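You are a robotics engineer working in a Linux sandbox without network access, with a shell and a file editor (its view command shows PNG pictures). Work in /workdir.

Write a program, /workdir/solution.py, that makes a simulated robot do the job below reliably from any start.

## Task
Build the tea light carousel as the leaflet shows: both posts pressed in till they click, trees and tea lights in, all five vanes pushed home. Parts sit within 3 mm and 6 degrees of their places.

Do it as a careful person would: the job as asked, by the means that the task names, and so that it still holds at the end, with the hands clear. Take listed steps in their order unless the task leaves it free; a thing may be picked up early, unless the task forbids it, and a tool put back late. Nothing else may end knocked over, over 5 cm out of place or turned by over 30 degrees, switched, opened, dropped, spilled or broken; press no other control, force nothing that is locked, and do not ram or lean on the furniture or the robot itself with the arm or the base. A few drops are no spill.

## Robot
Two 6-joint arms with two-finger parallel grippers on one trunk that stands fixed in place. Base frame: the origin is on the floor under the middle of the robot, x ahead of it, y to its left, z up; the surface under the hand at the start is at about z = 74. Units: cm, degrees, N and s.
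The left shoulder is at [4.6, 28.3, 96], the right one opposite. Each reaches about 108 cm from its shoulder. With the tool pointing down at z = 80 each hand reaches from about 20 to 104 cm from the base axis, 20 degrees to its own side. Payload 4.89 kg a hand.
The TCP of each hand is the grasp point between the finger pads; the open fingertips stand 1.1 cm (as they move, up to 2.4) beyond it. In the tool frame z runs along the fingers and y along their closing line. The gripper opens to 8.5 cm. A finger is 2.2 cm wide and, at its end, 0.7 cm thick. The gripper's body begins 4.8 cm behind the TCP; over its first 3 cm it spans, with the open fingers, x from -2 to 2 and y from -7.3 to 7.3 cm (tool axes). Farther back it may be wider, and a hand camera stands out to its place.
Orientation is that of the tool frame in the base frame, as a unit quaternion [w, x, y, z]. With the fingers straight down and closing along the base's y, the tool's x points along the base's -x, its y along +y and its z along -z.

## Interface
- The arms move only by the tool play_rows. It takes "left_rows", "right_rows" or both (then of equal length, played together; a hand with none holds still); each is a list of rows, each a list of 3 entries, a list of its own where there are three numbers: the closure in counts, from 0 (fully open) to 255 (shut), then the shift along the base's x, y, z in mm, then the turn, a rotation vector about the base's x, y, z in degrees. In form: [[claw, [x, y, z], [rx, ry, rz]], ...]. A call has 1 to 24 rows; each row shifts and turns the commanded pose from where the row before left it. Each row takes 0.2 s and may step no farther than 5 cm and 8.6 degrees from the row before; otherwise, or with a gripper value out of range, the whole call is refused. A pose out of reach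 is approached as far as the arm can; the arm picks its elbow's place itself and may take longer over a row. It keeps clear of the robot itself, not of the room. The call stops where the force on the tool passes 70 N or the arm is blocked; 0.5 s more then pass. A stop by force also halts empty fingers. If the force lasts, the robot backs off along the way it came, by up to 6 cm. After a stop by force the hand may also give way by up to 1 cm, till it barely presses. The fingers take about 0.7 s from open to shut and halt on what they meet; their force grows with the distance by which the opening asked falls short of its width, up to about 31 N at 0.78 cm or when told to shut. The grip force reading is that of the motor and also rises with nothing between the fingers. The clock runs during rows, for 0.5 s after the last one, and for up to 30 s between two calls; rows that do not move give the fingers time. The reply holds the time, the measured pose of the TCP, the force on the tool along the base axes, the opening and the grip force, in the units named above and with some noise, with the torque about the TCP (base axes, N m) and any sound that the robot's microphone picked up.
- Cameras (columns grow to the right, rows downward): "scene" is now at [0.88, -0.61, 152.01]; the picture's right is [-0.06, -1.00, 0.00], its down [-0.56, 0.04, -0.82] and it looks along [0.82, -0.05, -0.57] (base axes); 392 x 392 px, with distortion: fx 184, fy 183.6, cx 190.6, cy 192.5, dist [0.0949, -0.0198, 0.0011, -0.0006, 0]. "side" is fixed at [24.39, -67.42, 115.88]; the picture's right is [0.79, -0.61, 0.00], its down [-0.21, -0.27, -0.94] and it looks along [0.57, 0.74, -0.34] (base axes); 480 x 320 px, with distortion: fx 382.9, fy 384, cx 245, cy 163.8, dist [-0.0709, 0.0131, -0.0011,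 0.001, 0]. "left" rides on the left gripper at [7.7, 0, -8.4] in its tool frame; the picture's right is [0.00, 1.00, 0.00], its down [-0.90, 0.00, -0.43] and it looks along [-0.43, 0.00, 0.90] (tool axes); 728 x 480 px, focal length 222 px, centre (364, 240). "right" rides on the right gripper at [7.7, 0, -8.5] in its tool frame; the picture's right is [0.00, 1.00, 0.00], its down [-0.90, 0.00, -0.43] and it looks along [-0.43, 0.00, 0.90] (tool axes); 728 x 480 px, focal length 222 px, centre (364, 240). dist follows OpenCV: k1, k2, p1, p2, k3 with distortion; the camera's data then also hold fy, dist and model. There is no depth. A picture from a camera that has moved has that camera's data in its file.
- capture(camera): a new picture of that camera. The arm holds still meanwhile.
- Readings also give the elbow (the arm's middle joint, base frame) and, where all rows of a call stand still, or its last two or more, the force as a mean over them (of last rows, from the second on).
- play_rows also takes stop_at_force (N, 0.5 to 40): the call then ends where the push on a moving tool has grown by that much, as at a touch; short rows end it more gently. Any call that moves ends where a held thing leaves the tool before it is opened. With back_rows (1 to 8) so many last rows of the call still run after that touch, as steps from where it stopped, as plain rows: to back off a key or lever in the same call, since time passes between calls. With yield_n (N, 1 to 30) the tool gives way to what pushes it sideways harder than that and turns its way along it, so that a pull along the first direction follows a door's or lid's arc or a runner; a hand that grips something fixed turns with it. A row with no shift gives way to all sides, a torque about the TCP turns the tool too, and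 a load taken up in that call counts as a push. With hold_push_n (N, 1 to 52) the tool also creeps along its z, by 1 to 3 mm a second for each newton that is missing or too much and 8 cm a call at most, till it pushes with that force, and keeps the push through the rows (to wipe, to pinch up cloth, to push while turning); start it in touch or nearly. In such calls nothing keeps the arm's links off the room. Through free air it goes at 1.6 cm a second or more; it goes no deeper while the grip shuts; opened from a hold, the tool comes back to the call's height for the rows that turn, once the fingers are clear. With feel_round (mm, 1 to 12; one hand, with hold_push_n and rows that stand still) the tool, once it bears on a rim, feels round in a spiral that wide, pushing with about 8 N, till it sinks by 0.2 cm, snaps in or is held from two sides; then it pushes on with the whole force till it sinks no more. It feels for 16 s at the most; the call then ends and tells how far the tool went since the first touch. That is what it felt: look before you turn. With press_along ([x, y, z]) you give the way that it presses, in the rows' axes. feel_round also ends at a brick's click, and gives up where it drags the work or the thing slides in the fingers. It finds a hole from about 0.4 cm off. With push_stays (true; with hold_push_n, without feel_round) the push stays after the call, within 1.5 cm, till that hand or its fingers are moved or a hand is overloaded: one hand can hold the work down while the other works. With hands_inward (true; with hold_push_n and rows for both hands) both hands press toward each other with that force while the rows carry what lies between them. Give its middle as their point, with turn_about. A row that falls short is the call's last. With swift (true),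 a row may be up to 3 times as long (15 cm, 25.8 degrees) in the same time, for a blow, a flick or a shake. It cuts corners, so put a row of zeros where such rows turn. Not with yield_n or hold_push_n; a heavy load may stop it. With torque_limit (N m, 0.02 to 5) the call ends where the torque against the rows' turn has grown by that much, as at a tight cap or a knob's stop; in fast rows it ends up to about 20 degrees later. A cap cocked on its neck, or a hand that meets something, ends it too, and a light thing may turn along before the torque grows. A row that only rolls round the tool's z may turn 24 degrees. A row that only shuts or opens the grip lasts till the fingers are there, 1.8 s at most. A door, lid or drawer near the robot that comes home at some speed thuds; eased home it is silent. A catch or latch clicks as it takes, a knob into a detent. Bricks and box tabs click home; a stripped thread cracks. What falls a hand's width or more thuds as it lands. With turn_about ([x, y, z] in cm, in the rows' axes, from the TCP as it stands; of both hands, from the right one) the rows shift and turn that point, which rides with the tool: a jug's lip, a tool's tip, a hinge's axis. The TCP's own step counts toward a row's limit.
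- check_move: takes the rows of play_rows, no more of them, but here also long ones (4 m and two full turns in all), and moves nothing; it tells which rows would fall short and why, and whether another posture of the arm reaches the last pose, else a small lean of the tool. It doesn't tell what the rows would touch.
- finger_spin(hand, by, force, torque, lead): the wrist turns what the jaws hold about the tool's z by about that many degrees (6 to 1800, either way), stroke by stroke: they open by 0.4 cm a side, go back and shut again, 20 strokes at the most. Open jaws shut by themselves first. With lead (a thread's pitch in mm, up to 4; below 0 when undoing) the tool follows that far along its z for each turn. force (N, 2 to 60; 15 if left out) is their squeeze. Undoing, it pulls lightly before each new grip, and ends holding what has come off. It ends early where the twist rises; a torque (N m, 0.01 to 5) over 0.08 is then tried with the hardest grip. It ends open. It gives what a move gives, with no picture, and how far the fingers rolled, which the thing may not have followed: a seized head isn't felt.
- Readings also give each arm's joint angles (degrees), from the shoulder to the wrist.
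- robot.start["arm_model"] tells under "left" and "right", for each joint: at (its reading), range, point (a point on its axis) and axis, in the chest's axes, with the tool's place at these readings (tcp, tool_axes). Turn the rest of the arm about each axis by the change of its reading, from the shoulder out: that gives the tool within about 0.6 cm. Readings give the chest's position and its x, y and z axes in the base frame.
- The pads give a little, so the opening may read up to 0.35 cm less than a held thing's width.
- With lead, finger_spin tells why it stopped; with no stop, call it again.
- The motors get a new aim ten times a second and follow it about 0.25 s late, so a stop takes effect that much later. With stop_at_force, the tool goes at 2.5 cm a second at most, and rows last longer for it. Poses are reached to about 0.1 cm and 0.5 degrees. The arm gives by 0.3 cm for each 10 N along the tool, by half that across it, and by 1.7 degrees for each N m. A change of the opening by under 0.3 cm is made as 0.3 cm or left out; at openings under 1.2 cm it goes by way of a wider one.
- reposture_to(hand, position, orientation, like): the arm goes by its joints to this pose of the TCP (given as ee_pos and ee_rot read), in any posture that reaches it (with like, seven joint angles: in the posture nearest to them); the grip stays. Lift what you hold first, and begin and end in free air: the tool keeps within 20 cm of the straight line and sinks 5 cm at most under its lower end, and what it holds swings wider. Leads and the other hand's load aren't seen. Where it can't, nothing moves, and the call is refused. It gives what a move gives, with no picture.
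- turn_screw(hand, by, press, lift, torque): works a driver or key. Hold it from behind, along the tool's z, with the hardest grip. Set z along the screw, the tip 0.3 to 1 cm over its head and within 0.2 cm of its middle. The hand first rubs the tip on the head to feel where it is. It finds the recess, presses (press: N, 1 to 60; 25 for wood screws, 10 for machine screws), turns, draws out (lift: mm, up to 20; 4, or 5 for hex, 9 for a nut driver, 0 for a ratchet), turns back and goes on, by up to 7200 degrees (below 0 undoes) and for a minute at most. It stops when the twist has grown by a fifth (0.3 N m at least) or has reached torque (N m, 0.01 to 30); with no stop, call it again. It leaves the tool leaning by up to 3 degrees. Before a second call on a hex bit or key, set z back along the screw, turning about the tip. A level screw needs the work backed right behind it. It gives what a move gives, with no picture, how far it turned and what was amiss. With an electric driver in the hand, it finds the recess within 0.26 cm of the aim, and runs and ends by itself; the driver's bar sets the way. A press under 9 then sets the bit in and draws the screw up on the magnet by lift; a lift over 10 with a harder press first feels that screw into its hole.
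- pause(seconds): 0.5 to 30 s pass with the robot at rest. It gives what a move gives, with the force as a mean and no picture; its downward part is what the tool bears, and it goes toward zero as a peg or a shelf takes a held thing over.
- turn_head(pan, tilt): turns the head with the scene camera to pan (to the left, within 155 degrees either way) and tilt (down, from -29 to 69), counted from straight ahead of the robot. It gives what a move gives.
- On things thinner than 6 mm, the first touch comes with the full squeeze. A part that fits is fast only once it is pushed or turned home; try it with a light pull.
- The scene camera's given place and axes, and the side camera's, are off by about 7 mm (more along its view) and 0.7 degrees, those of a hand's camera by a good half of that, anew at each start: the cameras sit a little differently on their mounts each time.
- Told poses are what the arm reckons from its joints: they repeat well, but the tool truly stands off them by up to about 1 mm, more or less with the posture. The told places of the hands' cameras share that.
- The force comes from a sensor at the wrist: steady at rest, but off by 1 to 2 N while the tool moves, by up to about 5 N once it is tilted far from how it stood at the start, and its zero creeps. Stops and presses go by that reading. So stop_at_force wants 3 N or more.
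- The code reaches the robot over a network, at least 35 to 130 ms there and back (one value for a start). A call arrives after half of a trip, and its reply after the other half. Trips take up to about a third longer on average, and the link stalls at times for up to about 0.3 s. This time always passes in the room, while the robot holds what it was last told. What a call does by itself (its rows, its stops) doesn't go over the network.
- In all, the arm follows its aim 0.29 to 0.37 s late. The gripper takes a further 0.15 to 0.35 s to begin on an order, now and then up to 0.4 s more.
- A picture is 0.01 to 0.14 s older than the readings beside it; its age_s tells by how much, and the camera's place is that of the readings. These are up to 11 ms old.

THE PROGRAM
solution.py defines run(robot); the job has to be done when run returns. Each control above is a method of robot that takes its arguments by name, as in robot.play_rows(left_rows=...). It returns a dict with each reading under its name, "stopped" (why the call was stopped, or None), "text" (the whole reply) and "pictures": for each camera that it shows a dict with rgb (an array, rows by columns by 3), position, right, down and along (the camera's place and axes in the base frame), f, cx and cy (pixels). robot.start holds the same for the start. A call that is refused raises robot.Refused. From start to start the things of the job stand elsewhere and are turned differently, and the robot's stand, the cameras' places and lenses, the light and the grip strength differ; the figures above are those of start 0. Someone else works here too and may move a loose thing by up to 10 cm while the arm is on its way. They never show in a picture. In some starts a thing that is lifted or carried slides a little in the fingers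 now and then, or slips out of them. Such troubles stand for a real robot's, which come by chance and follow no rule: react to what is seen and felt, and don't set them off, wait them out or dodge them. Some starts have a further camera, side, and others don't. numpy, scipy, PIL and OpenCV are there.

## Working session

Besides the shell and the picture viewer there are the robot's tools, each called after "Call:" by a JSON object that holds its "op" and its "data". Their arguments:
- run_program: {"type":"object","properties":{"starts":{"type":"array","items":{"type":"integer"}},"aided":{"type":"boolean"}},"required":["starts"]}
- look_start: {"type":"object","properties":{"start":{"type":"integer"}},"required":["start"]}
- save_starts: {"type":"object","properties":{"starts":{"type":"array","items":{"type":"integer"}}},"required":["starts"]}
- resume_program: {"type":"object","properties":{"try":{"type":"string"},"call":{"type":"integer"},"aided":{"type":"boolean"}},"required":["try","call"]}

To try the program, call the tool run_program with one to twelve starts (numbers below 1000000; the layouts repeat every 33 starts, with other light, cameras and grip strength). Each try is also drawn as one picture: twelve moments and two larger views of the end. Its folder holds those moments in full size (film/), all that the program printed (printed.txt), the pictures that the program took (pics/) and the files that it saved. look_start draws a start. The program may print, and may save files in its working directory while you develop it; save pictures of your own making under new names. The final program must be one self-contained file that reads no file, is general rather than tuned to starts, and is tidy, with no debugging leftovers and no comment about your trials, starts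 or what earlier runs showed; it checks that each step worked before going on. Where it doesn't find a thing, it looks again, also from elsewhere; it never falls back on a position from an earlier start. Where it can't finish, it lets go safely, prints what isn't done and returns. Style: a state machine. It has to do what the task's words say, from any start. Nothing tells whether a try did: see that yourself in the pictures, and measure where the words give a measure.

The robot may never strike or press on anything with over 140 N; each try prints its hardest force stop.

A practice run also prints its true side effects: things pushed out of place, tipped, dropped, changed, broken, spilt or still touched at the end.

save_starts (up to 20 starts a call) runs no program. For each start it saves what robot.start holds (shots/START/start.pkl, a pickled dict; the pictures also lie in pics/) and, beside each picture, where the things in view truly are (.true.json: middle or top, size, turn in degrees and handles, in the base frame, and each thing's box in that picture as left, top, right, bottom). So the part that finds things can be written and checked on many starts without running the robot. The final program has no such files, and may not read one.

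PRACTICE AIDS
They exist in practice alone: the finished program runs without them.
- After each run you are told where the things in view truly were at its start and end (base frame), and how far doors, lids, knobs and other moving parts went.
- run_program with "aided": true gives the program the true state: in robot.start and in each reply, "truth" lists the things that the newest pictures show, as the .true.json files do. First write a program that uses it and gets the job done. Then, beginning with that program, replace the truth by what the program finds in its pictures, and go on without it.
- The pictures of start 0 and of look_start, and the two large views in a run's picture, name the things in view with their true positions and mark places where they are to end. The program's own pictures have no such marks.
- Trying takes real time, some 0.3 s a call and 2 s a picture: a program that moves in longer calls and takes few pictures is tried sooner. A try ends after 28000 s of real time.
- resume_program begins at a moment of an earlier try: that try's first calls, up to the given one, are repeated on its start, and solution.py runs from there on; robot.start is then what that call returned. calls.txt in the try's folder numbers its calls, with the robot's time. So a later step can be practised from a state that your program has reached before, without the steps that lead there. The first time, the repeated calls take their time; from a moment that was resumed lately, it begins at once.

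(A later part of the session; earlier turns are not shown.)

```bash
cd /workdir/src; cat g_plan.py
```

```text
# --------------------------------------------------------------------------- grasps and seats

SLACK = 1.1                # how much wider than the part the fingers open
APPROACH = 4.0             # the last stretch to a part, along the fingers
HOVER = 1.0                # how far before its seat a part is lined up
CUP_SQUEEZE = 0.38         # a tea light's thin cup gets only this much, for about 8 N
SIDE_PLAY = {"light": 0.2, "hub": 0.4, "vane": 0.3}


def from_above(pitch, low):
    """A grip on an upright part with the pads' lowest corner at height low, just before the axis."""
    before = np.interp(pitch, [0, 20, 45], [PAD_HALF, 0.4, 0.3])
    return from_aside(pitch, low, 2 * PAD_HALF * np.cos(np.radians(pitch)) - before, abs(pitch - 25) / 40)


def from_aside(pitch, low, beyond, cost):
    """A grip with the pads' lowest corner at height low and their other corner that far beyond the axis."""
    c, s = np.cos(np.radians(pitch)), np.sin(np.radians(pitch))
    return pitch, (beyond - PAD_HALF * c, 0, low + PAD_HALF * s), cost


def by_edges(pitch, depth, cost):
    """A grip on a vane's straight edges with the pads' lowest corner that far below its middle plane."""
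    return pitch, (5.9, 0, PAD_HALF * abs(np.sin(np.radians(pitch))) - depth), cost


class Hold:
    """The grips that suit a kind of part, as tool poses (grip, side, 4, 4) in its frame.

    A grip is given as the tool's pitch, the place of the fingertips and a cost.
    """

    def __init__(self, kind, width, sides, grips):
        self.width, self.spins = width, np.array([yawed(360 / sides * side) for side in range(sides)])
        self.closed = width - CUP_SQUEEZE if kind == "light" else 0.0
        self.least = max(width - 0.55, self.closed + 0.1)
        balls = gripper_balls(width + SLACK)
        poses, costs = [], []
        for pitch, tip, cost in grips:
            for roll in (0, 180):
                R = tool_turn(0, pitch, roll)
                pose = frame(R, np.array(tip) - fingertip(width) * R[:, 2])
                if np.min(SHAPES[kind].distance(carry(pose, balls[:, :3])) - balls[:, 3]) > 0.2:
                    poses.append(pose)
                    costs.append(cost + roll / 180 * (5.0 if kind == "vane" else 0.7))
        self.poses, self.costs = self.spins @ np.array(poses)[:, None], np.array(costs)[:, None]


HOLDS = {kind: Hold(kind, *rest) for kind, *rest in [
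    ("turntable", 2.15, 30, [from_above(pitch, DISC + 0.25) for pitch in (0, 15, 30, 45)]),
    ("tree", 2.2, 30, [from_above(pitch, TREE_PEG + 0.18) for pitch in (0, 15, 30, 45)]
     + [from_aside(pitch, low, beyond, 1.5 + 6 * (0.95 - beyond))
        for pitch, low in ((54, 0.42), (60, 0.46), (66, 0.5)) for beyond in (0.71, 0.79, 0.87, 0.95)]
     + [from_aside(pitch, 0.1, beyond, 3 * (0.75 - beyond)) for pitch in (75, 87, 99, 111) for beyond in (0.45, 0.75)]),
    ("light", 3.8, 30, [from_above(pitch, 0.6) for pitch in (0, 15, 30, 45)]),
    ("post", 1.4, 30, [from_aside(pitch, low, beyond, abs(pitch - 45) / 30 + 1.5 * (1.5 - beyond))
                       for pitch in (30, 45, 60, 75, 90) for low in (6.5, 9.0) for beyond in (1.5, 0.65)]),
    ("bridge", 2.6, 2, [from_above(pitch, 0.15) for pitch in (0, 10, 20, 30, 40)]),
    ("spindle", 1.0, 30, [from_aside(pitch, 11.2, beyond, abs(pitch - 55) / 30 + 1.5 * (1.4 - beyond))
                          for pitch in (30, 42, 55, 68, 85) for beyond in (1.4, 0.44)]),
    ("hub", 5.2, 30, [from_above(pitch, 0.3) for pitch in (0, 15, 30, 45)]),
    ("vane", 3.6, 1, [by_edges(pitch, 0.55 + abs(pitch) / 150, abs(pitch - 6) / 12) for pitch in (-12, 0, 6, 12, 18, 24)]
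     + [by_edges(0, 0.3, 2.0), by_edges(0, 0.12, 4.0)])]}


def kept_off(kind, grasps):
    """By how much the fingertips, landing on the turntable, keep a tree from going all the way in."""
    tips = grasps[..., 2, 3] + fingertip(HOLDS[kind].width) * grasps[..., 2, 2] - PAD_HALF * np.abs(grasps[..., 2, 0])
    return np.maximum(TREE_PEG - tips, 0) * (kind == "tree")


def backed(tool, by):
    """Tool poses drawn back along the fingers."""
    return tool @ frame(None, (0, 0, -by))


def strain(arm, tools, width, skip, give=0.0):
    """How tight the worst of a series (step, ..., 4, 4) of tool poses is in reach and room; infinite where it fails."""
    cost = np.full(tools.shape[1:-2], np.inf)
    within = arm.kinematics.solve(tools)[1].min(0) > 0.3 - give
    if within.any():
        _, reach, gaps = arm.judge(tools[:, within], width, skip)
        tight = 3 * np.exp(-reach / 2) + np.exp(-gaps / 0.4).sum(0)
        cost[within] = np.where(gaps.min(0) > -0.05 - give, tight, np.inf).max(0)
    return cost


def delivery_strain(arm, part, grasps, seat, give=0.0):
    """The strain of taking a part to its seat with these grasps, letting go and drawing back."""
    width, short = HOLDS[part.kind].width, kept_off(part.kind, grasps) * (seat.depth > 0)
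    grasps = shifted(grasps, (short + 0.1 * (short > 0))[..., None] * UP)
    tools = np.array([stop @ grasps for stop in seat.stops()])
    leaving = np.array([backed(tools[-1], by) for by in (0, APPROACH / 2, APPROACH)])
    cost = np.maximum(strain(arm, tools, width, [part], give), strain(arm, leaving, width + SLACK, [part], give))
    return np.where(short < 0.4 + give / 2, cost, np.inf)


class Plan:
    """The best grasp by which an arm can take a part to a seat or, without one, just hold it."""

    def __init__(self, arm, part, seat=None):
        self.arm, self.part, self.seat, self.cost = arm, part, seat, np.inf
        hold = HOLDS[part.kind]
        ends = [part.pose] + [part.pose @ END_FOR_END] * (part.kind == "spindle" and part.tilt > 45)
        takings = [hold.costs + strain(arm, np.array([backed(pose @ hold.poses, by) for by in (0, APPROACH / 2, APPROACH)]),
                                       hold.width + SLACK, [part]) for pose in ends]
        if np.isinf(takings).all():
            return
        delivery = delivery_strain(arm, part, hold.poses, seat) if seat else np.zeros(hold.poses.shape[:2])
        last_roll = arm.kinematics.solve((seat.goal if seat else part.pose) @ hold.poses)[0][..., 5]
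        for pose, taking in zip(ends, takings):
            first_roll = arm.kinematics.solve(pose @ hold.poses)[0][..., 5]
            for spin in range(0, len(hold.spins), len(hold.spins) // seat.symmetry) if seat else [0]:
                costs = taking + np.roll(delivery, -spin, 1) + np.abs(first_roll - np.roll(last_roll, -spin, 1)) / 200
                if costs.min() < self.cost:
                    self.cost, self.pose = costs.min(), pose
                    self.grasp = hold.poses[np.unravel_index(costs.argmin(), costs.shape)]


def cheapest(plans):
    """The best of some plans, or None if none of them works."""
    best = min(plans, key=lambda plan: plan.cost, default=None)
    return best if best and np.isfinite(best.cost) else None


class Push:
    """The best pose from which an arm's shut fingertips, starting at a spot, can push a part the given way.

    A vane jams in its slot unless it is pushed along its middle, so it is met with one edge of the fingers.
    A part that slides along the ground is met with their lowest corners.
    """

    TURNS = np.array([tool_turn(yaw, pitch, roll) for pitch in (0, 10, 20, 30)
                      for yaw in range(-90, 91, 30) for roll in range(-80, 100, 20)])
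    CORNERS = gripper_balls(0)[:8, :3][np.abs(gripper_balls(0)[:8, 1]) > 0]

    def __init__(self, arm, part, spot, way, by_edge=False):
        self.arm, self.part, self.way = arm, part, way
        ways = unit(way) @ self.TURNS
        costs = 6 * np.abs(np.arccos(ways[:, 2]) - np.arccos(-UP @ unit(way))) + self.TURNS[:, 2, 2] + 1
        contacts = np.tile(fingertip(0) * UP, (len(ways), 1))
        if by_edge:
            contacts = self.CORNERS[np.argmax(ways @ self.CORNERS.T, 1)] - 1.1 * UP
            costs += np.abs(np.degrees(np.arctan2(np.abs(ways[:, 1]), np.abs(ways[:, 0]))) - 35) ** 2 / 150
        elif not way[2]:
            heights = self.TURNS[:, 2] @ self.CORNERS.T
            lowest = heights < heights.min(1, keepdims=True) + 0.05
            contacts = lowest @ self.CORNERS / lowest.sum(1, keepdims=True)
            costs += 8 * np.abs(ways[:, 0] * ways[:, 1])
        tools = np.array([frame(R, spot - R @ contact) for R, contact in zip(self.TURNS, contacts)])
        costs += np.maximum(strain(arm, np.array([tools, shifted(tools, APPROACH * UP)]), 0.0, []),
                            strain(arm, shifted(tools, way)[None], 0.0, [part]))
        costs += np.abs(arm.kinematics.solve(tools)[0][:, 5] - arm.kinematics.solve(arm.aim)[0][5]) / 200
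        self.cost, self.tool = costs.min(), tools[costs.argmin()]


def shoves(room, part):
    """Where the shut fingertips can start, and their way from there, to slide a part to more room; the best first."""
    centres, radii = carry(part.pose, part.shape.balls[:, :3]), part.shape.balls[:, 3]
    ways = np.array(circle(3.0, 0, 12) + circle(6.0, 0, 12))
    askew = np.abs(ways[:, 0] * ways[:, 1]) / np.sum(ways ** 2, 1)
    ways = carry(yawed(heading(part.pose[:3, part.half.argmax()])), ways)
    gaps = room.gaps(centres + np.linspace(0, 1, 9)[:, None, None, None] * ways[:, None], radii, [part])
    before, after = (np.abs(carry(inverse(room.board.pose), part.middle + by)[..., :2]) for by in (0, ways))
    free = np.all(gaps > np.minimum(gaps[:, :1], 0) - 0.15, (0, 1)) & np.all(after <= np.maximum(before, MAT_HALF - 2), 1)
    gains = np.minimum((room.elbow_room(centres + ways[:, None], part) - radii).min(1), FAR) - 4 * askew
    height = np.min(centres[:, 2] - radii) + min(0.4, 0.7 * part.half.min())
    for way in ways[free][np.argsort(-gains[free])]:
        along, across = np.array([unit(way), np.cross(UP, unit(way))]) @ (centres - part.middle).T
        spot = part.middle + (np.min((along - radii)[np.abs(across) < radii + PAD_HALF]) - 1.6) * unit(way)
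        yield np.array([*spot[:2], height]), way + 0.7 * unit(way)


class Seat:
    """The place of one part in the frame of the part that bears it, and how deep it goes in there.

    A part in a tight seat is fitted to the pictures as one with its bearer.
    """

    def __init__(self, kind, bearer, place, depth, symmetry=30, tight=False):
        self.kind, self.bearer, self.place, self.depth = kind, bearer, place, depth
        self.symmetry, self.tight = symmetry, tight
        self.part, self.home, self.pushes = None, False, 0
        self.borne = []
        if bearer:
            bearer.borne.append(self)

    @property
    def goal(self):
        return self.bearer.part.pose @ self.place

    @property
    def rest(self):
        """The pose of the part once it is let go."""
        return self.goal @ VANE_SAG if self.kind == "vane" else self.goal

    @property
    def way_out(self):
        return self.goal[:3, 0 if self.kind == "vane" else 2]

    @property
    def bearing(self):
        """The heading at which the seat lies from its bearer's axis."""
        return heading((self.goal - self.bearer.part.pose)[:3, 3])

    @property
    def standout(self):
        """How far the part stands out of the seat."""
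        return self.way_out @ (self.part.pose - self.goal)[:3, 3]

    def drawn(self, by):
        return shifted(self.goal, by * self.way_out)

    def stops(self):
        return [self.drawn(by) for by in (self.depth + HOVER + 1.5, self.depth, 0)]

    def load(self):
        """The part in this seat with all that it bears."""
        return [self.part] + [part for seat in self.borne if seat.part for part in seat.load()]

    def body(self):
        return [self.part] + [seat.part for seat in self.borne if seat.part and seat.tight]

    def vacate(self):
        self.part, self.home, self.pushes = None, False, 0
        for seat in self.borne:
            seat.vacate()

    def move(self, pose):
        change = pose @ inverse(self.part.pose)
        for part in self.load():
            part.pose = change @ part.pose

    def misfit(self, pose):
        """By how many cm and degrees a part at this pose is off the seat."""
        middle = Thing(self.kind, pose).centre
        off = carry(pose, middle) - carry(self.rest, middle)
        along = off @ self.way_out
        across = np.linalg.norm(off - along * self.way_out) - SIDE_PLAY.get(self.kind, 0.1)
        return max(abs(along), across), angle_between(pose[:3, 2], self.rest[:3, 2])

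    def holds(self, pose):
        distance, angle = self.misfit(pose)
        return distance < 0.28 and angle < 7.0


class RestingPlace:
    """A free spot on the mat where a part can be put down, to be taken up again in a better way."""

    depth, way_out, bearer, part = 0.0, UP, None, None

    def __init__(self, part, spot, yaw):
        lying = part.kind in ("post", "spindle") or (part.kind == "tree" and part.tilt > 45)
        R = turn([0, 0, yaw]) @ turn([0, LYING_TILT[part.kind] if lying else 0, 0])
        balls = part.shape.balls
        height = {"vane": 0.75, "post": 1.5, "spindle": 1.5}.get(part.kind, -np.min(balls[:, :3] @ R[2] - balls[:, 3]))
        self.goal = frame(R, spot - R @ part.centre * [1, 1, 0] + height * UP)
        self.kind, self.symmetry = part.kind, len(HOLDS[part.kind].spins)

    def drawn(self, by):
        return shifted(self.goal, by * UP)

    def stops(self):
        return [self.drawn(by) for by in (HOVER + 1.5, 0.1)]


def roomy_spots(room, part):
    """A few spots on the mat that have room for a part, nearest the robot's middle first."""
    grid = lattice(*(np.arange(3 - half, half - 2.9, 2.0) for half in MAT_HALF), [0.0])
    spots = carry(room.board.pose, grid)
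    spare = room.elbow_room(spots + 0.5 * UP, part) - np.linalg.norm(part.half)
    score = np.where(spare > 0.8, np.minimum(spare, 5.0) - np.linalg.norm(spots[:, :2], axis=1) / 10, -np.inf)
    for _ in range(5):
        if np.isfinite(score.max()):
            spot = spots[score.argmax()]
            score[np.linalg.norm(spots - spot, axis=1) < 7] = -np.inf
            yield spot


def resting_places(room, part):
    yaws = (180, 150, 210, 120, 240) if part.kind in LYING_TILT else (0,) if part.kind == "vane" else (90,)
    return (RestingPlace(part, spot, yaw) for spot in roomy_spots(room, part) for yaw in yaws)


def leaflet():
    """The seats in the leaflet's order, from the base up."""
    base = Seat("base", None, None, 0)
    turntable = Seat("turntable", base, yawed(90, BEARING_TOP * UP), PIN, symmetry=2)
    trees = [Seat("tree", turntable, frame(None, (x, 0, DISC - TREE_PEG)), TREE_PEG, tight=True) for x in (-TREE_SPAN, TREE_SPAN)]
    lights = [Seat("light", base, frame(None, (x, 0, 0)), CUP_RIM) for x in (-CUP_SPAN, CUP_SPAN)]
    posts = [Seat("post", base, frame(None, (0, y, -POST_PEG)), POST_PEG, tight=True) for y in (-POST_SPAN, POST_SPAN)]
    bridge_height = POST_SHOULDER - POST_PEG
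    bridge = Seat("bridge", base, yawed(90, bridge_height * UP), POST_PEG, symmetry=2, tight=True)
    spindle = Seat("spindle", base, frame(None, SPINDLE_FOOT * UP), bridge_height + BRIDGE_THICKNESS - SPINDLE_FOOT)
    hub = Seat("hub", spindle, frame(None, (SPINDLE_LENGTH - HUB_BORE) * UP), HUB_BORE)
    vanes = [Seat("vane", hub, slot_frame(i) @ frame(None, (-SLOT_DEPTH, 0, 0)), SLOT_DEPTH, symmetry=1, tight=True) for i in range(5)]
    return [base, turntable, *trees, *lights, *posts, bridge, spindle, hub, *vanes]
```

```bash
cd /workdir/src; sed -n 1,360p h_job.py
```

```text
# --------------------------------------------------------------------------- the job

MAX_SETBACKS = 10          # in a row, without a further part going home
MAX_PUSHES = 7             # on one vane
OVERVIEWS = ((55, 32, 106), (62, 20, 112), (50, 42, 112))
SURVEY_SPOTS = ((-18, 38), (-2, 33), (-2, 17), (-18, 20), (-18, 3), (-2, 2))
SURVEY_SHIFTS = ((0, 0, 30), (5, 6, 27), (-5, -4, 27))
SEARCH_ORDER = ("turntable", "bridge", "hub", "vane", "tree", "light", "post", "spindle")
PLAY = {"base": ((0.4, 0.4, 0.1), 0.03, 3.0), "turntable": (0.1, 0.5, 10.0),
        "spindle": (0.02, 0.3, 0.1), "hub": ((0.35, 0.35, 0.1), 3.0, 10.0)}
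SLIPS = [frame(turn([0, angle, 0]), (x, 0, z)) for angle in (0, -10, 10) for x in (0, -0.6, 0.6) for z in (0, -0.6, 0.6)]
PEG_NUDGES = 0.13 * np.array(sorted(((i + j / 2, 0.87 * j) for i in range(-5, 6) for j in range(-2, 3)),
                                    key=lambda nudge: np.hypot(nudge[0] / 2.3 - 0.03, nudge[1]))[:23])
TAB_NUDGES = np.array([(0.05, -0.02), (0.45, 0.0), (0.5, -0.14), (0.5, 0.14), (0.85, 0.0), (0.6, -0.28), (0.6, 0.28)])    # up and aside
DELICATE = ("light", "vane")                  # parts that bear only a very light push
SHORTFALLS = {"tree": 0.35, "post": 0.45}     # a part that stops farther than this from its seat has missed it; else 0.3
LEAD_IN = 0.25             # the gap from which a part is felt into its seat
SLOT_BEARING = -58.0       # where the next slot is turned to
HANDY_BEARING = -90.0      # the middle of the right arm's range round the hub
LAST_BEARINGS = (-18.0, -90.0, -162.0)    # where the leaflet shows vanes


class State(Enum):
    FIND_BOARD = auto()    # take a first look over the table
    SURVEY = auto()        # take pictures of the whole board
    IDENTIFY = auto()      # find the base and the loose parts in them
    CALIBRATE = auto()     # find out how the cameras sit on the hands
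    CHOOSE = auto()        # settle on the next part, its seat, the arm and the grasp
    AIM = auto()           # measure where the seat is
    FIND = auto()          # measure where the part is
    SHOVE = auto()         # slide a part that cannot be gripped into the open
    PICK = auto()          # grip the part and lift it
    TRANSPORT = auto()     # take it to just before its seat
    ALIGN = auto()         # line it up by a picture of both
    INSERT = auto()        # feel it into the seat
    PRESS = auto()         # press a post in till it clicks
    TURN_HUB = auto()      # turn the hub by the held vane, and push that home
    RELEASE = auto()       # let go and draw back
    PRESS_ON_TOP = auto()  # press a post that the grip could not
    CHECK = auto()         # see whether the part sits in its place
    PUSH_HOME = auto()     # push in a vane that the fitting of later ones has jolted
    GAUGE = auto()         # measure how far the vanes stand out of their slots
    INSPECT = auto()       # see whether all parts still do
    AFTER_DROP = auto()    # draw the empty fingers back from a part that has slipped out
    RECOVER = auto()       # get ready for a fresh look after a setback
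    FINISH = auto()        # let go, get the hands out of the way and report
    DONE = auto()


class Job:
    """The state machine; each state is the method of its name, which gives the next state."""

    def __init__(self, robot):
        self.robot, self.room = robot, Room()
        self.arms = [Arm(robot, hand, self.room) for hand in HANDS]
        self.seats = leaflet()
        self.base, self.hub = self.seats[0], self.seats[-1].bearer
        self.part = self.seat = self.plan = self.spin = self.aimed = None
        self.views = []
        self.calibrated = False
        self.setbacks = self.misses = self.record = 0

    def run(self, state=State.FIND_BOARD):
        while state is not State.DONE:
            state = self.step(state)

    def step(self, state):
        try:
            return getattr(self, state.name.lower())()
        except (Setback, self.robot.Refused) as setback:
            print(f"{state.name}: {setback}")
            self.setbacks += 1
            if isinstance(setback, Dropped):
                self.arm.held = None
            if self.setbacks > MAX_SETBACKS + 2:
                return State.DONE if state is State.FINISH else State.FINISH
            return State.AFTER_DROP if isinstance(setback, Dropped) else State.RECOVER

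    # ----------------------------------------------------------------------- helpers

    def use(self, arm):
        """Makes arm the working one, with the other out of its way."""
        if arm is not self.arm:
            self.arm.park()
            self.arm = arm

    def loose(self, kind=None):
        built = self.base.load()
        return [part for part in self.room.parts if part not in built and kind in (None, part.kind)]

    def can_grip(self, part):
        return bool(cheapest(Plan(arm, part) for arm in self.arms))

    def forget(self, part):
        self.room.parts = self.room.others(part)

    def refit(self, seat, parts, views, prior, spins=(0,), sigmas=WIDE):
        """Fits some parts as one with a seat's part, whose load moves along; gives the share of their edges that are seen."""
        pose = seat.part.pose
        shape = Group([Thing(part.kind, inverse(pose) @ part.pose) for part in parts])
        pose, support = best_fit(shape, [pose @ yawed(angle) for angle in spins], views, prior, sigmas, self.room.others(*parts))
        if support > RECOGNISED:
            seat.move(pose)
        return support

    def locate(self, seat, views):
        """Measures where a part that bears others is; tells whether it was seen."""
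        spins = range(-36, 36, 12) if seat.kind == "hub" else (0,)
        seen = self.refit(seat, seat.body(), views, leeway(*PLAY[seat.kind]), spins) > RECOGNISED
        if seen and seat.kind == "hub" and 1 < len(seat.body()) <= len(seat.borne):
            self.refit(seat, [seat.part], views, leeway(0.15, 1.5, 0.7), sigmas=WIDE[2:])
        return seen

    def locate_bearer(self, seat, views):
        """Measures the base and what bears a seat, unless that is the spindle, hidden under the hub."""
        seen = self.locate(self.base, views)
        if seat.bearer is self.base or (seat.kind == "hub" and seat.part):
            return seen
        return self.locate(seat.bearer, views)

    def look_at(self, part, farther=0.0):
        slant = 55.0 if part.kind in ("post", "spindle", "hub") else 38.0
        return self.arm.look(part.middle[None], 12.5 + 0.9 * np.linalg.norm(part.half) + farther, skip=[part], slant=slant)

    def weigh_up_grip(self, view):
        """Measures how the held part sits between the pads: as it was gripped, unless the picture clearly says otherwise."""
        arm = self.arm
        pads = backed(view.tool, 0.7 - fingertip(arm.width))
        in_pads = inverse(pads) @ view.tool @ arm.as_gripped
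        shape, others = Group([Thing(self.part.kind, in_pads)]), self.room.others(self.part)
        pose, support = fit(shape, pads, [view], leeway((0.04, 0.02, 0.03), (0.3, 0.25), 0.3, pads), FINE, others)
        for shift, tip, starts, margin in ((0.12, 3.0, SLIPS[:1], 0.05), (0.25, 8.0, SLIPS, 0.12)):
            if support < CERTAIN + 0.05 or (self.misses and len(starts) == 1):
                prior = leeway((shift, 0.02, shift), (tip / 8, tip), tip / 8, pads)
                slipped, backing = max((fit(shape, pads, [view], prior, WIDE[1:], others, pads @ slip) for slip in starts), key=lambda result: result[1])
                if backing > max(support + margin, RECOGNISED):
                    pose, support = slipped, backing
                    arm.as_gripped = inverse(view.tool) @ pose @ in_pads
        arm.in_hand = inverse(view.tool) @ pose @ in_pads if support > 0.3 else arm.as_gripped
        self.part.pose = view.tool @ arm.in_hand

    def tool_at(self, gap):
        """The tool's pose that puts the held part that far before its seat."""
        return self.seat.drawn(gap) @ self.spin @ inverse(self.arm.in_hand)

    def shortfall(self):
        """How far the held part still is from its seat."""
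        arm, seat = self.arm, self.seat
        self.part.pose, goal = arm.pose @ arm.in_hand, seat.goal
        if seat.kind == "tree" and seat.bearer:    # the turntable tips under the push
            turntable = seat.bearer.part
            tip = np.concatenate([0.015 * UP, unit(np.cross(UP, (goal - turntable.pose)[:3, 3]))])
            tipped = [nudged(turntable.pose, angle * tip) for angle in (0, 4, 8)]
            pose, support = best_fit(turntable.shape, tipped, [arm.picture()], leeway(0.07, 2.0), WIDE[2:], self.room.others(turntable))
            goal = (pose if support > 0.55 else tipped[-1]) @ seat.place
        return seat.way_out @ (self.part.pose - goal)[:3, 3]

    def feel_for_slot(self, beyond):
        """Pushes the held vane lightly against the hub, and slides its tab down till it sinks into the slot."""
        arm, rest = self.arm, self.arm.force
        arm.probe(beyond, 0.15, rest)
        for _ in np.arange(-0.25, TAB_NUDGES[self.misses, 0], 0.06):
            if self.shortfall() > 0.3:
                beyond = shifted(beyond, -0.06 * UP)
                arm.play([shifted(arm.aim, -0.06 * UP)], still=2)
                arm.probe(beyond, 0.12, rest)

    def let_go(self):
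        """Opens the fingers a little and draws them back."""
        arm = self.arm
        arm.held = None
        arm.relax()
        arm.grip(max(arm.width, HOLDS[self.part.kind].width) + SLACK)
        arm.slide(backed(arm.aim, APPROACH))

    def pushes_on(self, seat):
        """Each arm's best push on the outer end of a post or a vane."""
        end = (VANE_LENGTH + 3, 0, 0) if seat.kind == "vane" else (POST_LENGTH + 3) * UP
        return [Push(arm, seat.part, carry(seat.part.pose, end), -3 * seat.way_out, seat.kind == "vane") for arm in self.arms]

    def get_ready(self, pushes):
        """Takes the shut fingers to the start of the easiest of some pushes, and gives that."""
        for push in sorted(pushes, key=lambda push: push.cost + (push.arm is not self.arm)):
            if np.isfinite(push.cost):
                self.use(push.arm)
                self.arm.grip(0)
                if self.arm.travel(push.tool):
                    return push
        raise Setback(f"the {pushes[0].part.kind} cannot be reached for a push")

    def sits_home(self, seat, views):
        """Looks for a seat's part near its place. Gives whether it is there, and its pose unless it was not seen."""
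        part, others = seat.part, self.room.others(seat.part)
        play = leeway((0.1, 0.1, 0.005), 0.05) if seat.kind == "light" else leeway(0.06, 1.5)
        pose, support = fit(part.shape, seat.rest, views, play, WIDE[2:], others)
        if not seat.home or support < 0.5:
            elsewhere, backing = settle(part.kind, part.pose, views, others)
            if backing > support + 0.07:
                pose, support = elsewhere, backing
        return support > RECOGNISED and seat.holds(pose), pose if support > RECOGNISED else None

    def verify(self, seat):
        """Takes a close look at a seat's part, and tells whether it is home. If not, it is noted as loose or lost."""
        part = seat.part
        for farther in (0.0, 5.0):
            views = self.look_at(part, farther)
            self.locate_bearer(seat, views)
            home, pose = self.sits_home(seat, views)
            if home:
                seat.home, part.pose = True, seat.rest if seat.tight else pose
                return True
        seat.home = False
        if pose is None:
            self.forget(part)
        else:
            part.pose = pose
        if pose is None or seat.kind != "vane" or seat.misfit(pose)[0] > SLOT_DEPTH:
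            seat.vacate()
        return False

    def gauge_vanes(self):
        """Looks at the hub from above, and notes which of the fitted vanes stand out of their slots."""
        hub, others = self.hub.part, self.room.others
        views = self.arm.look(hub.middle[None], 21.0, skip=self.hub.load(), slant=30.0)
        supports = {seat: 0.0 for seat in self.hub.borne if seat.part}
        for seat in supports:
            seat.part.pose = seat.rest
        self.locate(self.base, views)
        if not self.locate(self.hub, views) and not self.verify(self.hub):
            return
        for _ in range(2):
            for seat in supports:
                guesses = [shifted(seat.rest, out * seat.way_out) for out in (0.0, 0.5, 1.0)]
                prior = leeway((0.3, 0.1, 0.1), (2.0, 1.5), 1.0, seat.rest)
                seat.part.pose, supports[seat] = best_fit(seat.part.shape, guesses, views, prior, WIDE[2:], others(seat.part))
            hub.pose = fit(hub.shape, hub.pose, views, leeway(0.15, 0.05), WIDE[2:], others(hub))[0]
        for seat, support in supports.items():
            seat.home = support > 0.55 and seat.standout < min(0.13 + 0.03 * seat.pushes, 0.22)
        for seat, support in supports.items():
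            if support <= 0.55:
                self.verify(seat)

    # ----------------------------------------------------------------------- finding things

    def find_board(self):
        self.views = []
        for arm in self.arms:
            arm.park()
        for arm in self.arms:
            self.use(arm)
            places = np.roll(OVERVIEWS, -self.setbacks, 0) * [1, arm.side, 1]
            views = arm.picture_from([frame(tool_turn(0, 10), place) for place in places])
            arm.eye.balance(views)
            self.views += views
        if not self.room.find_board(self.views):
            raise Setback("the board was not found")
        return State.SURVEY

    def survey(self):
        self.views = []
        dx, dy, height = SURVEY_SHIFTS[self.setbacks % len(SURVEY_SHIFTS)]
        for arm in sorted(self.arms, key=lambda arm: arm is not self.arm):
            self.use(arm)
            arm.set_fingers(FULL_WIDTH)
            R, views = tool_turn(-10 * arm.side, 15), []
            for x, y in SURVEY_SPOTS:
                pose = frame(R, carry(self.room.board.pose, (x + dx, (y + dy) * arm.side, height)) - R @ MOUNT[:3, 3])
                views += arm.picture_from([shifted(pose, (-back, 0, up)) for back in (0, 4, 9, 15) for up in (0, 4, 8)])
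            arm.eye.balance(views)
            self.views += views
        return State.IDENTIFY

    def identify(self):
        room, views = self.room, self.views
        votes = room.votes_round_board(views, 19.0, 46.0)
        if not self.calibrated:
            room.map_clutter(views)
            self.base.part = Thing("base", self.spot_base(votes))
            room.parts = [self.base.part]
            for kind in ("tree", "post"):
                room.identify(kind, 2, votes, views)
            return State.CALIBRATE
        self.follow_base(votes)
        for part in self.loose():
            self.forget(part)
            if room.settle(part, nearest(views, part.middle)) > CERTAIN and room.could_hold(part):
                room.parts.append(part)
        missing = []
        for kind in SEARCH_ORDER:
            count = sum(seat.kind == kind and not seat.part for seat in self.seats) - len(self.loose(kind))
            if count and kind == "spindle":
                for view in views:
                    view.overlook(room.board, [part for part in room.parts if part.kind in ("bridge", "vane")])
                votes = room.votes_round_board(views, 19.0, 46.0)
            if count and len(room.identify(kind, count, votes, views)) < count:
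                missing.append(kind)
        for seat in self.seats:
            if not seat.part and seat.bearer.part and seat.kind != "post":
                seat.part = next((part for part in self.loose(seat.kind) if seat.holds(part.pose)), None)
                seat.home = bool(seat.part)
        if missing and self.setbacks < 2:
            raise Setback("not found: " + ", ".join(missing))
        return State.CHOOSE

    def spot_base(self, votes):
        """The base's rough pose: the one among the places of its colours that shows the most of its edges."""
        fits = [fit(SHAPES["base"], pose, nearest(self.views, pose[:3, 3]), leeway(0.7, 0.03, 4.0), WIDE)
                for pose in islice(votes.search("base"), 3)]
        pose, support = max(fits, key=lambda result: result[1], default=(None, 0.0))
        if support < 0.15:
            raise Setback("the base was not found")
        return frame(pose[:3, :3], (*pose[:2, 3], self.room.mat + BASE_RISE))

    def follow_base(self, votes):
        """Makes sure where the base is, also if it has been moved."""
        before = self.base.part.pose
        if self.locate(self.base, nearest(self.views, before[:3, 3])):
            return
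        for pose in islice(votes.search("base"), 5):
            turned = wrap(heading(pose[:3, 0]) - heading(before[:3, 0]), 180)
            self.base.move(frame(turn([0, 0, turned]) @ before[:3, :3], (*pose[:2, 3], before[2, 3])))
            if self.locate(self.base, nearest(self.views, pose[:3, 3])):
                return
        self.base.move(before)
        raise Setback("the base was not found")

    def calibrate(self):
        base, heights = self.base.part, []
        for arm in sorted(self.arms, key=lambda arm: arm is not self.arm):
            self.use(arm)
            views = arm.look(carry(base.pose, [UP / 2]), 18.0, count=5, skip=[base], slant=30.0, rolling=True)
            arm.eye.mount = MOUNT.copy()
            if len(views) < 4 or fit_mount(arm.eye, [base], views) < RECOGNISED:
                arm.eye.mount = MOUNT.copy()
                raise Setback("the base did not show as it should")
            heights.append(base.pose[2, 3])
        self.room.table = np.mean(heights) - BASE_RISE - MAT_RISE
        self.room.find_board(self.views)
        self.room.map_clutter(self.views)
        self.room.parts = [base]
        self.calibrated = self.base.home = True
        return State.IDENTIFY

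    # ----------------------------------------------------------------------- planning

    def choose(self):
        seats = [seat for seat in self.seats if not seat.home]
        if not seats:
            return State.INSPECT
        seat, proud = seats[0], [seat for seat in seats if seat.part]
        if seat.kind == "vane":
            seat = max(proud, key=lambda seat: seat.standout) if proud else min(seats, key=lambda seat: abs(wrap(seat.bearing - HANDY_BEARING)))
        if self.setbacks >= MAX_SETBACKS or seat.pushes >= MAX_PUSHES:
            return State.FINISH
        if seat.part:
            self.seat = seat
```

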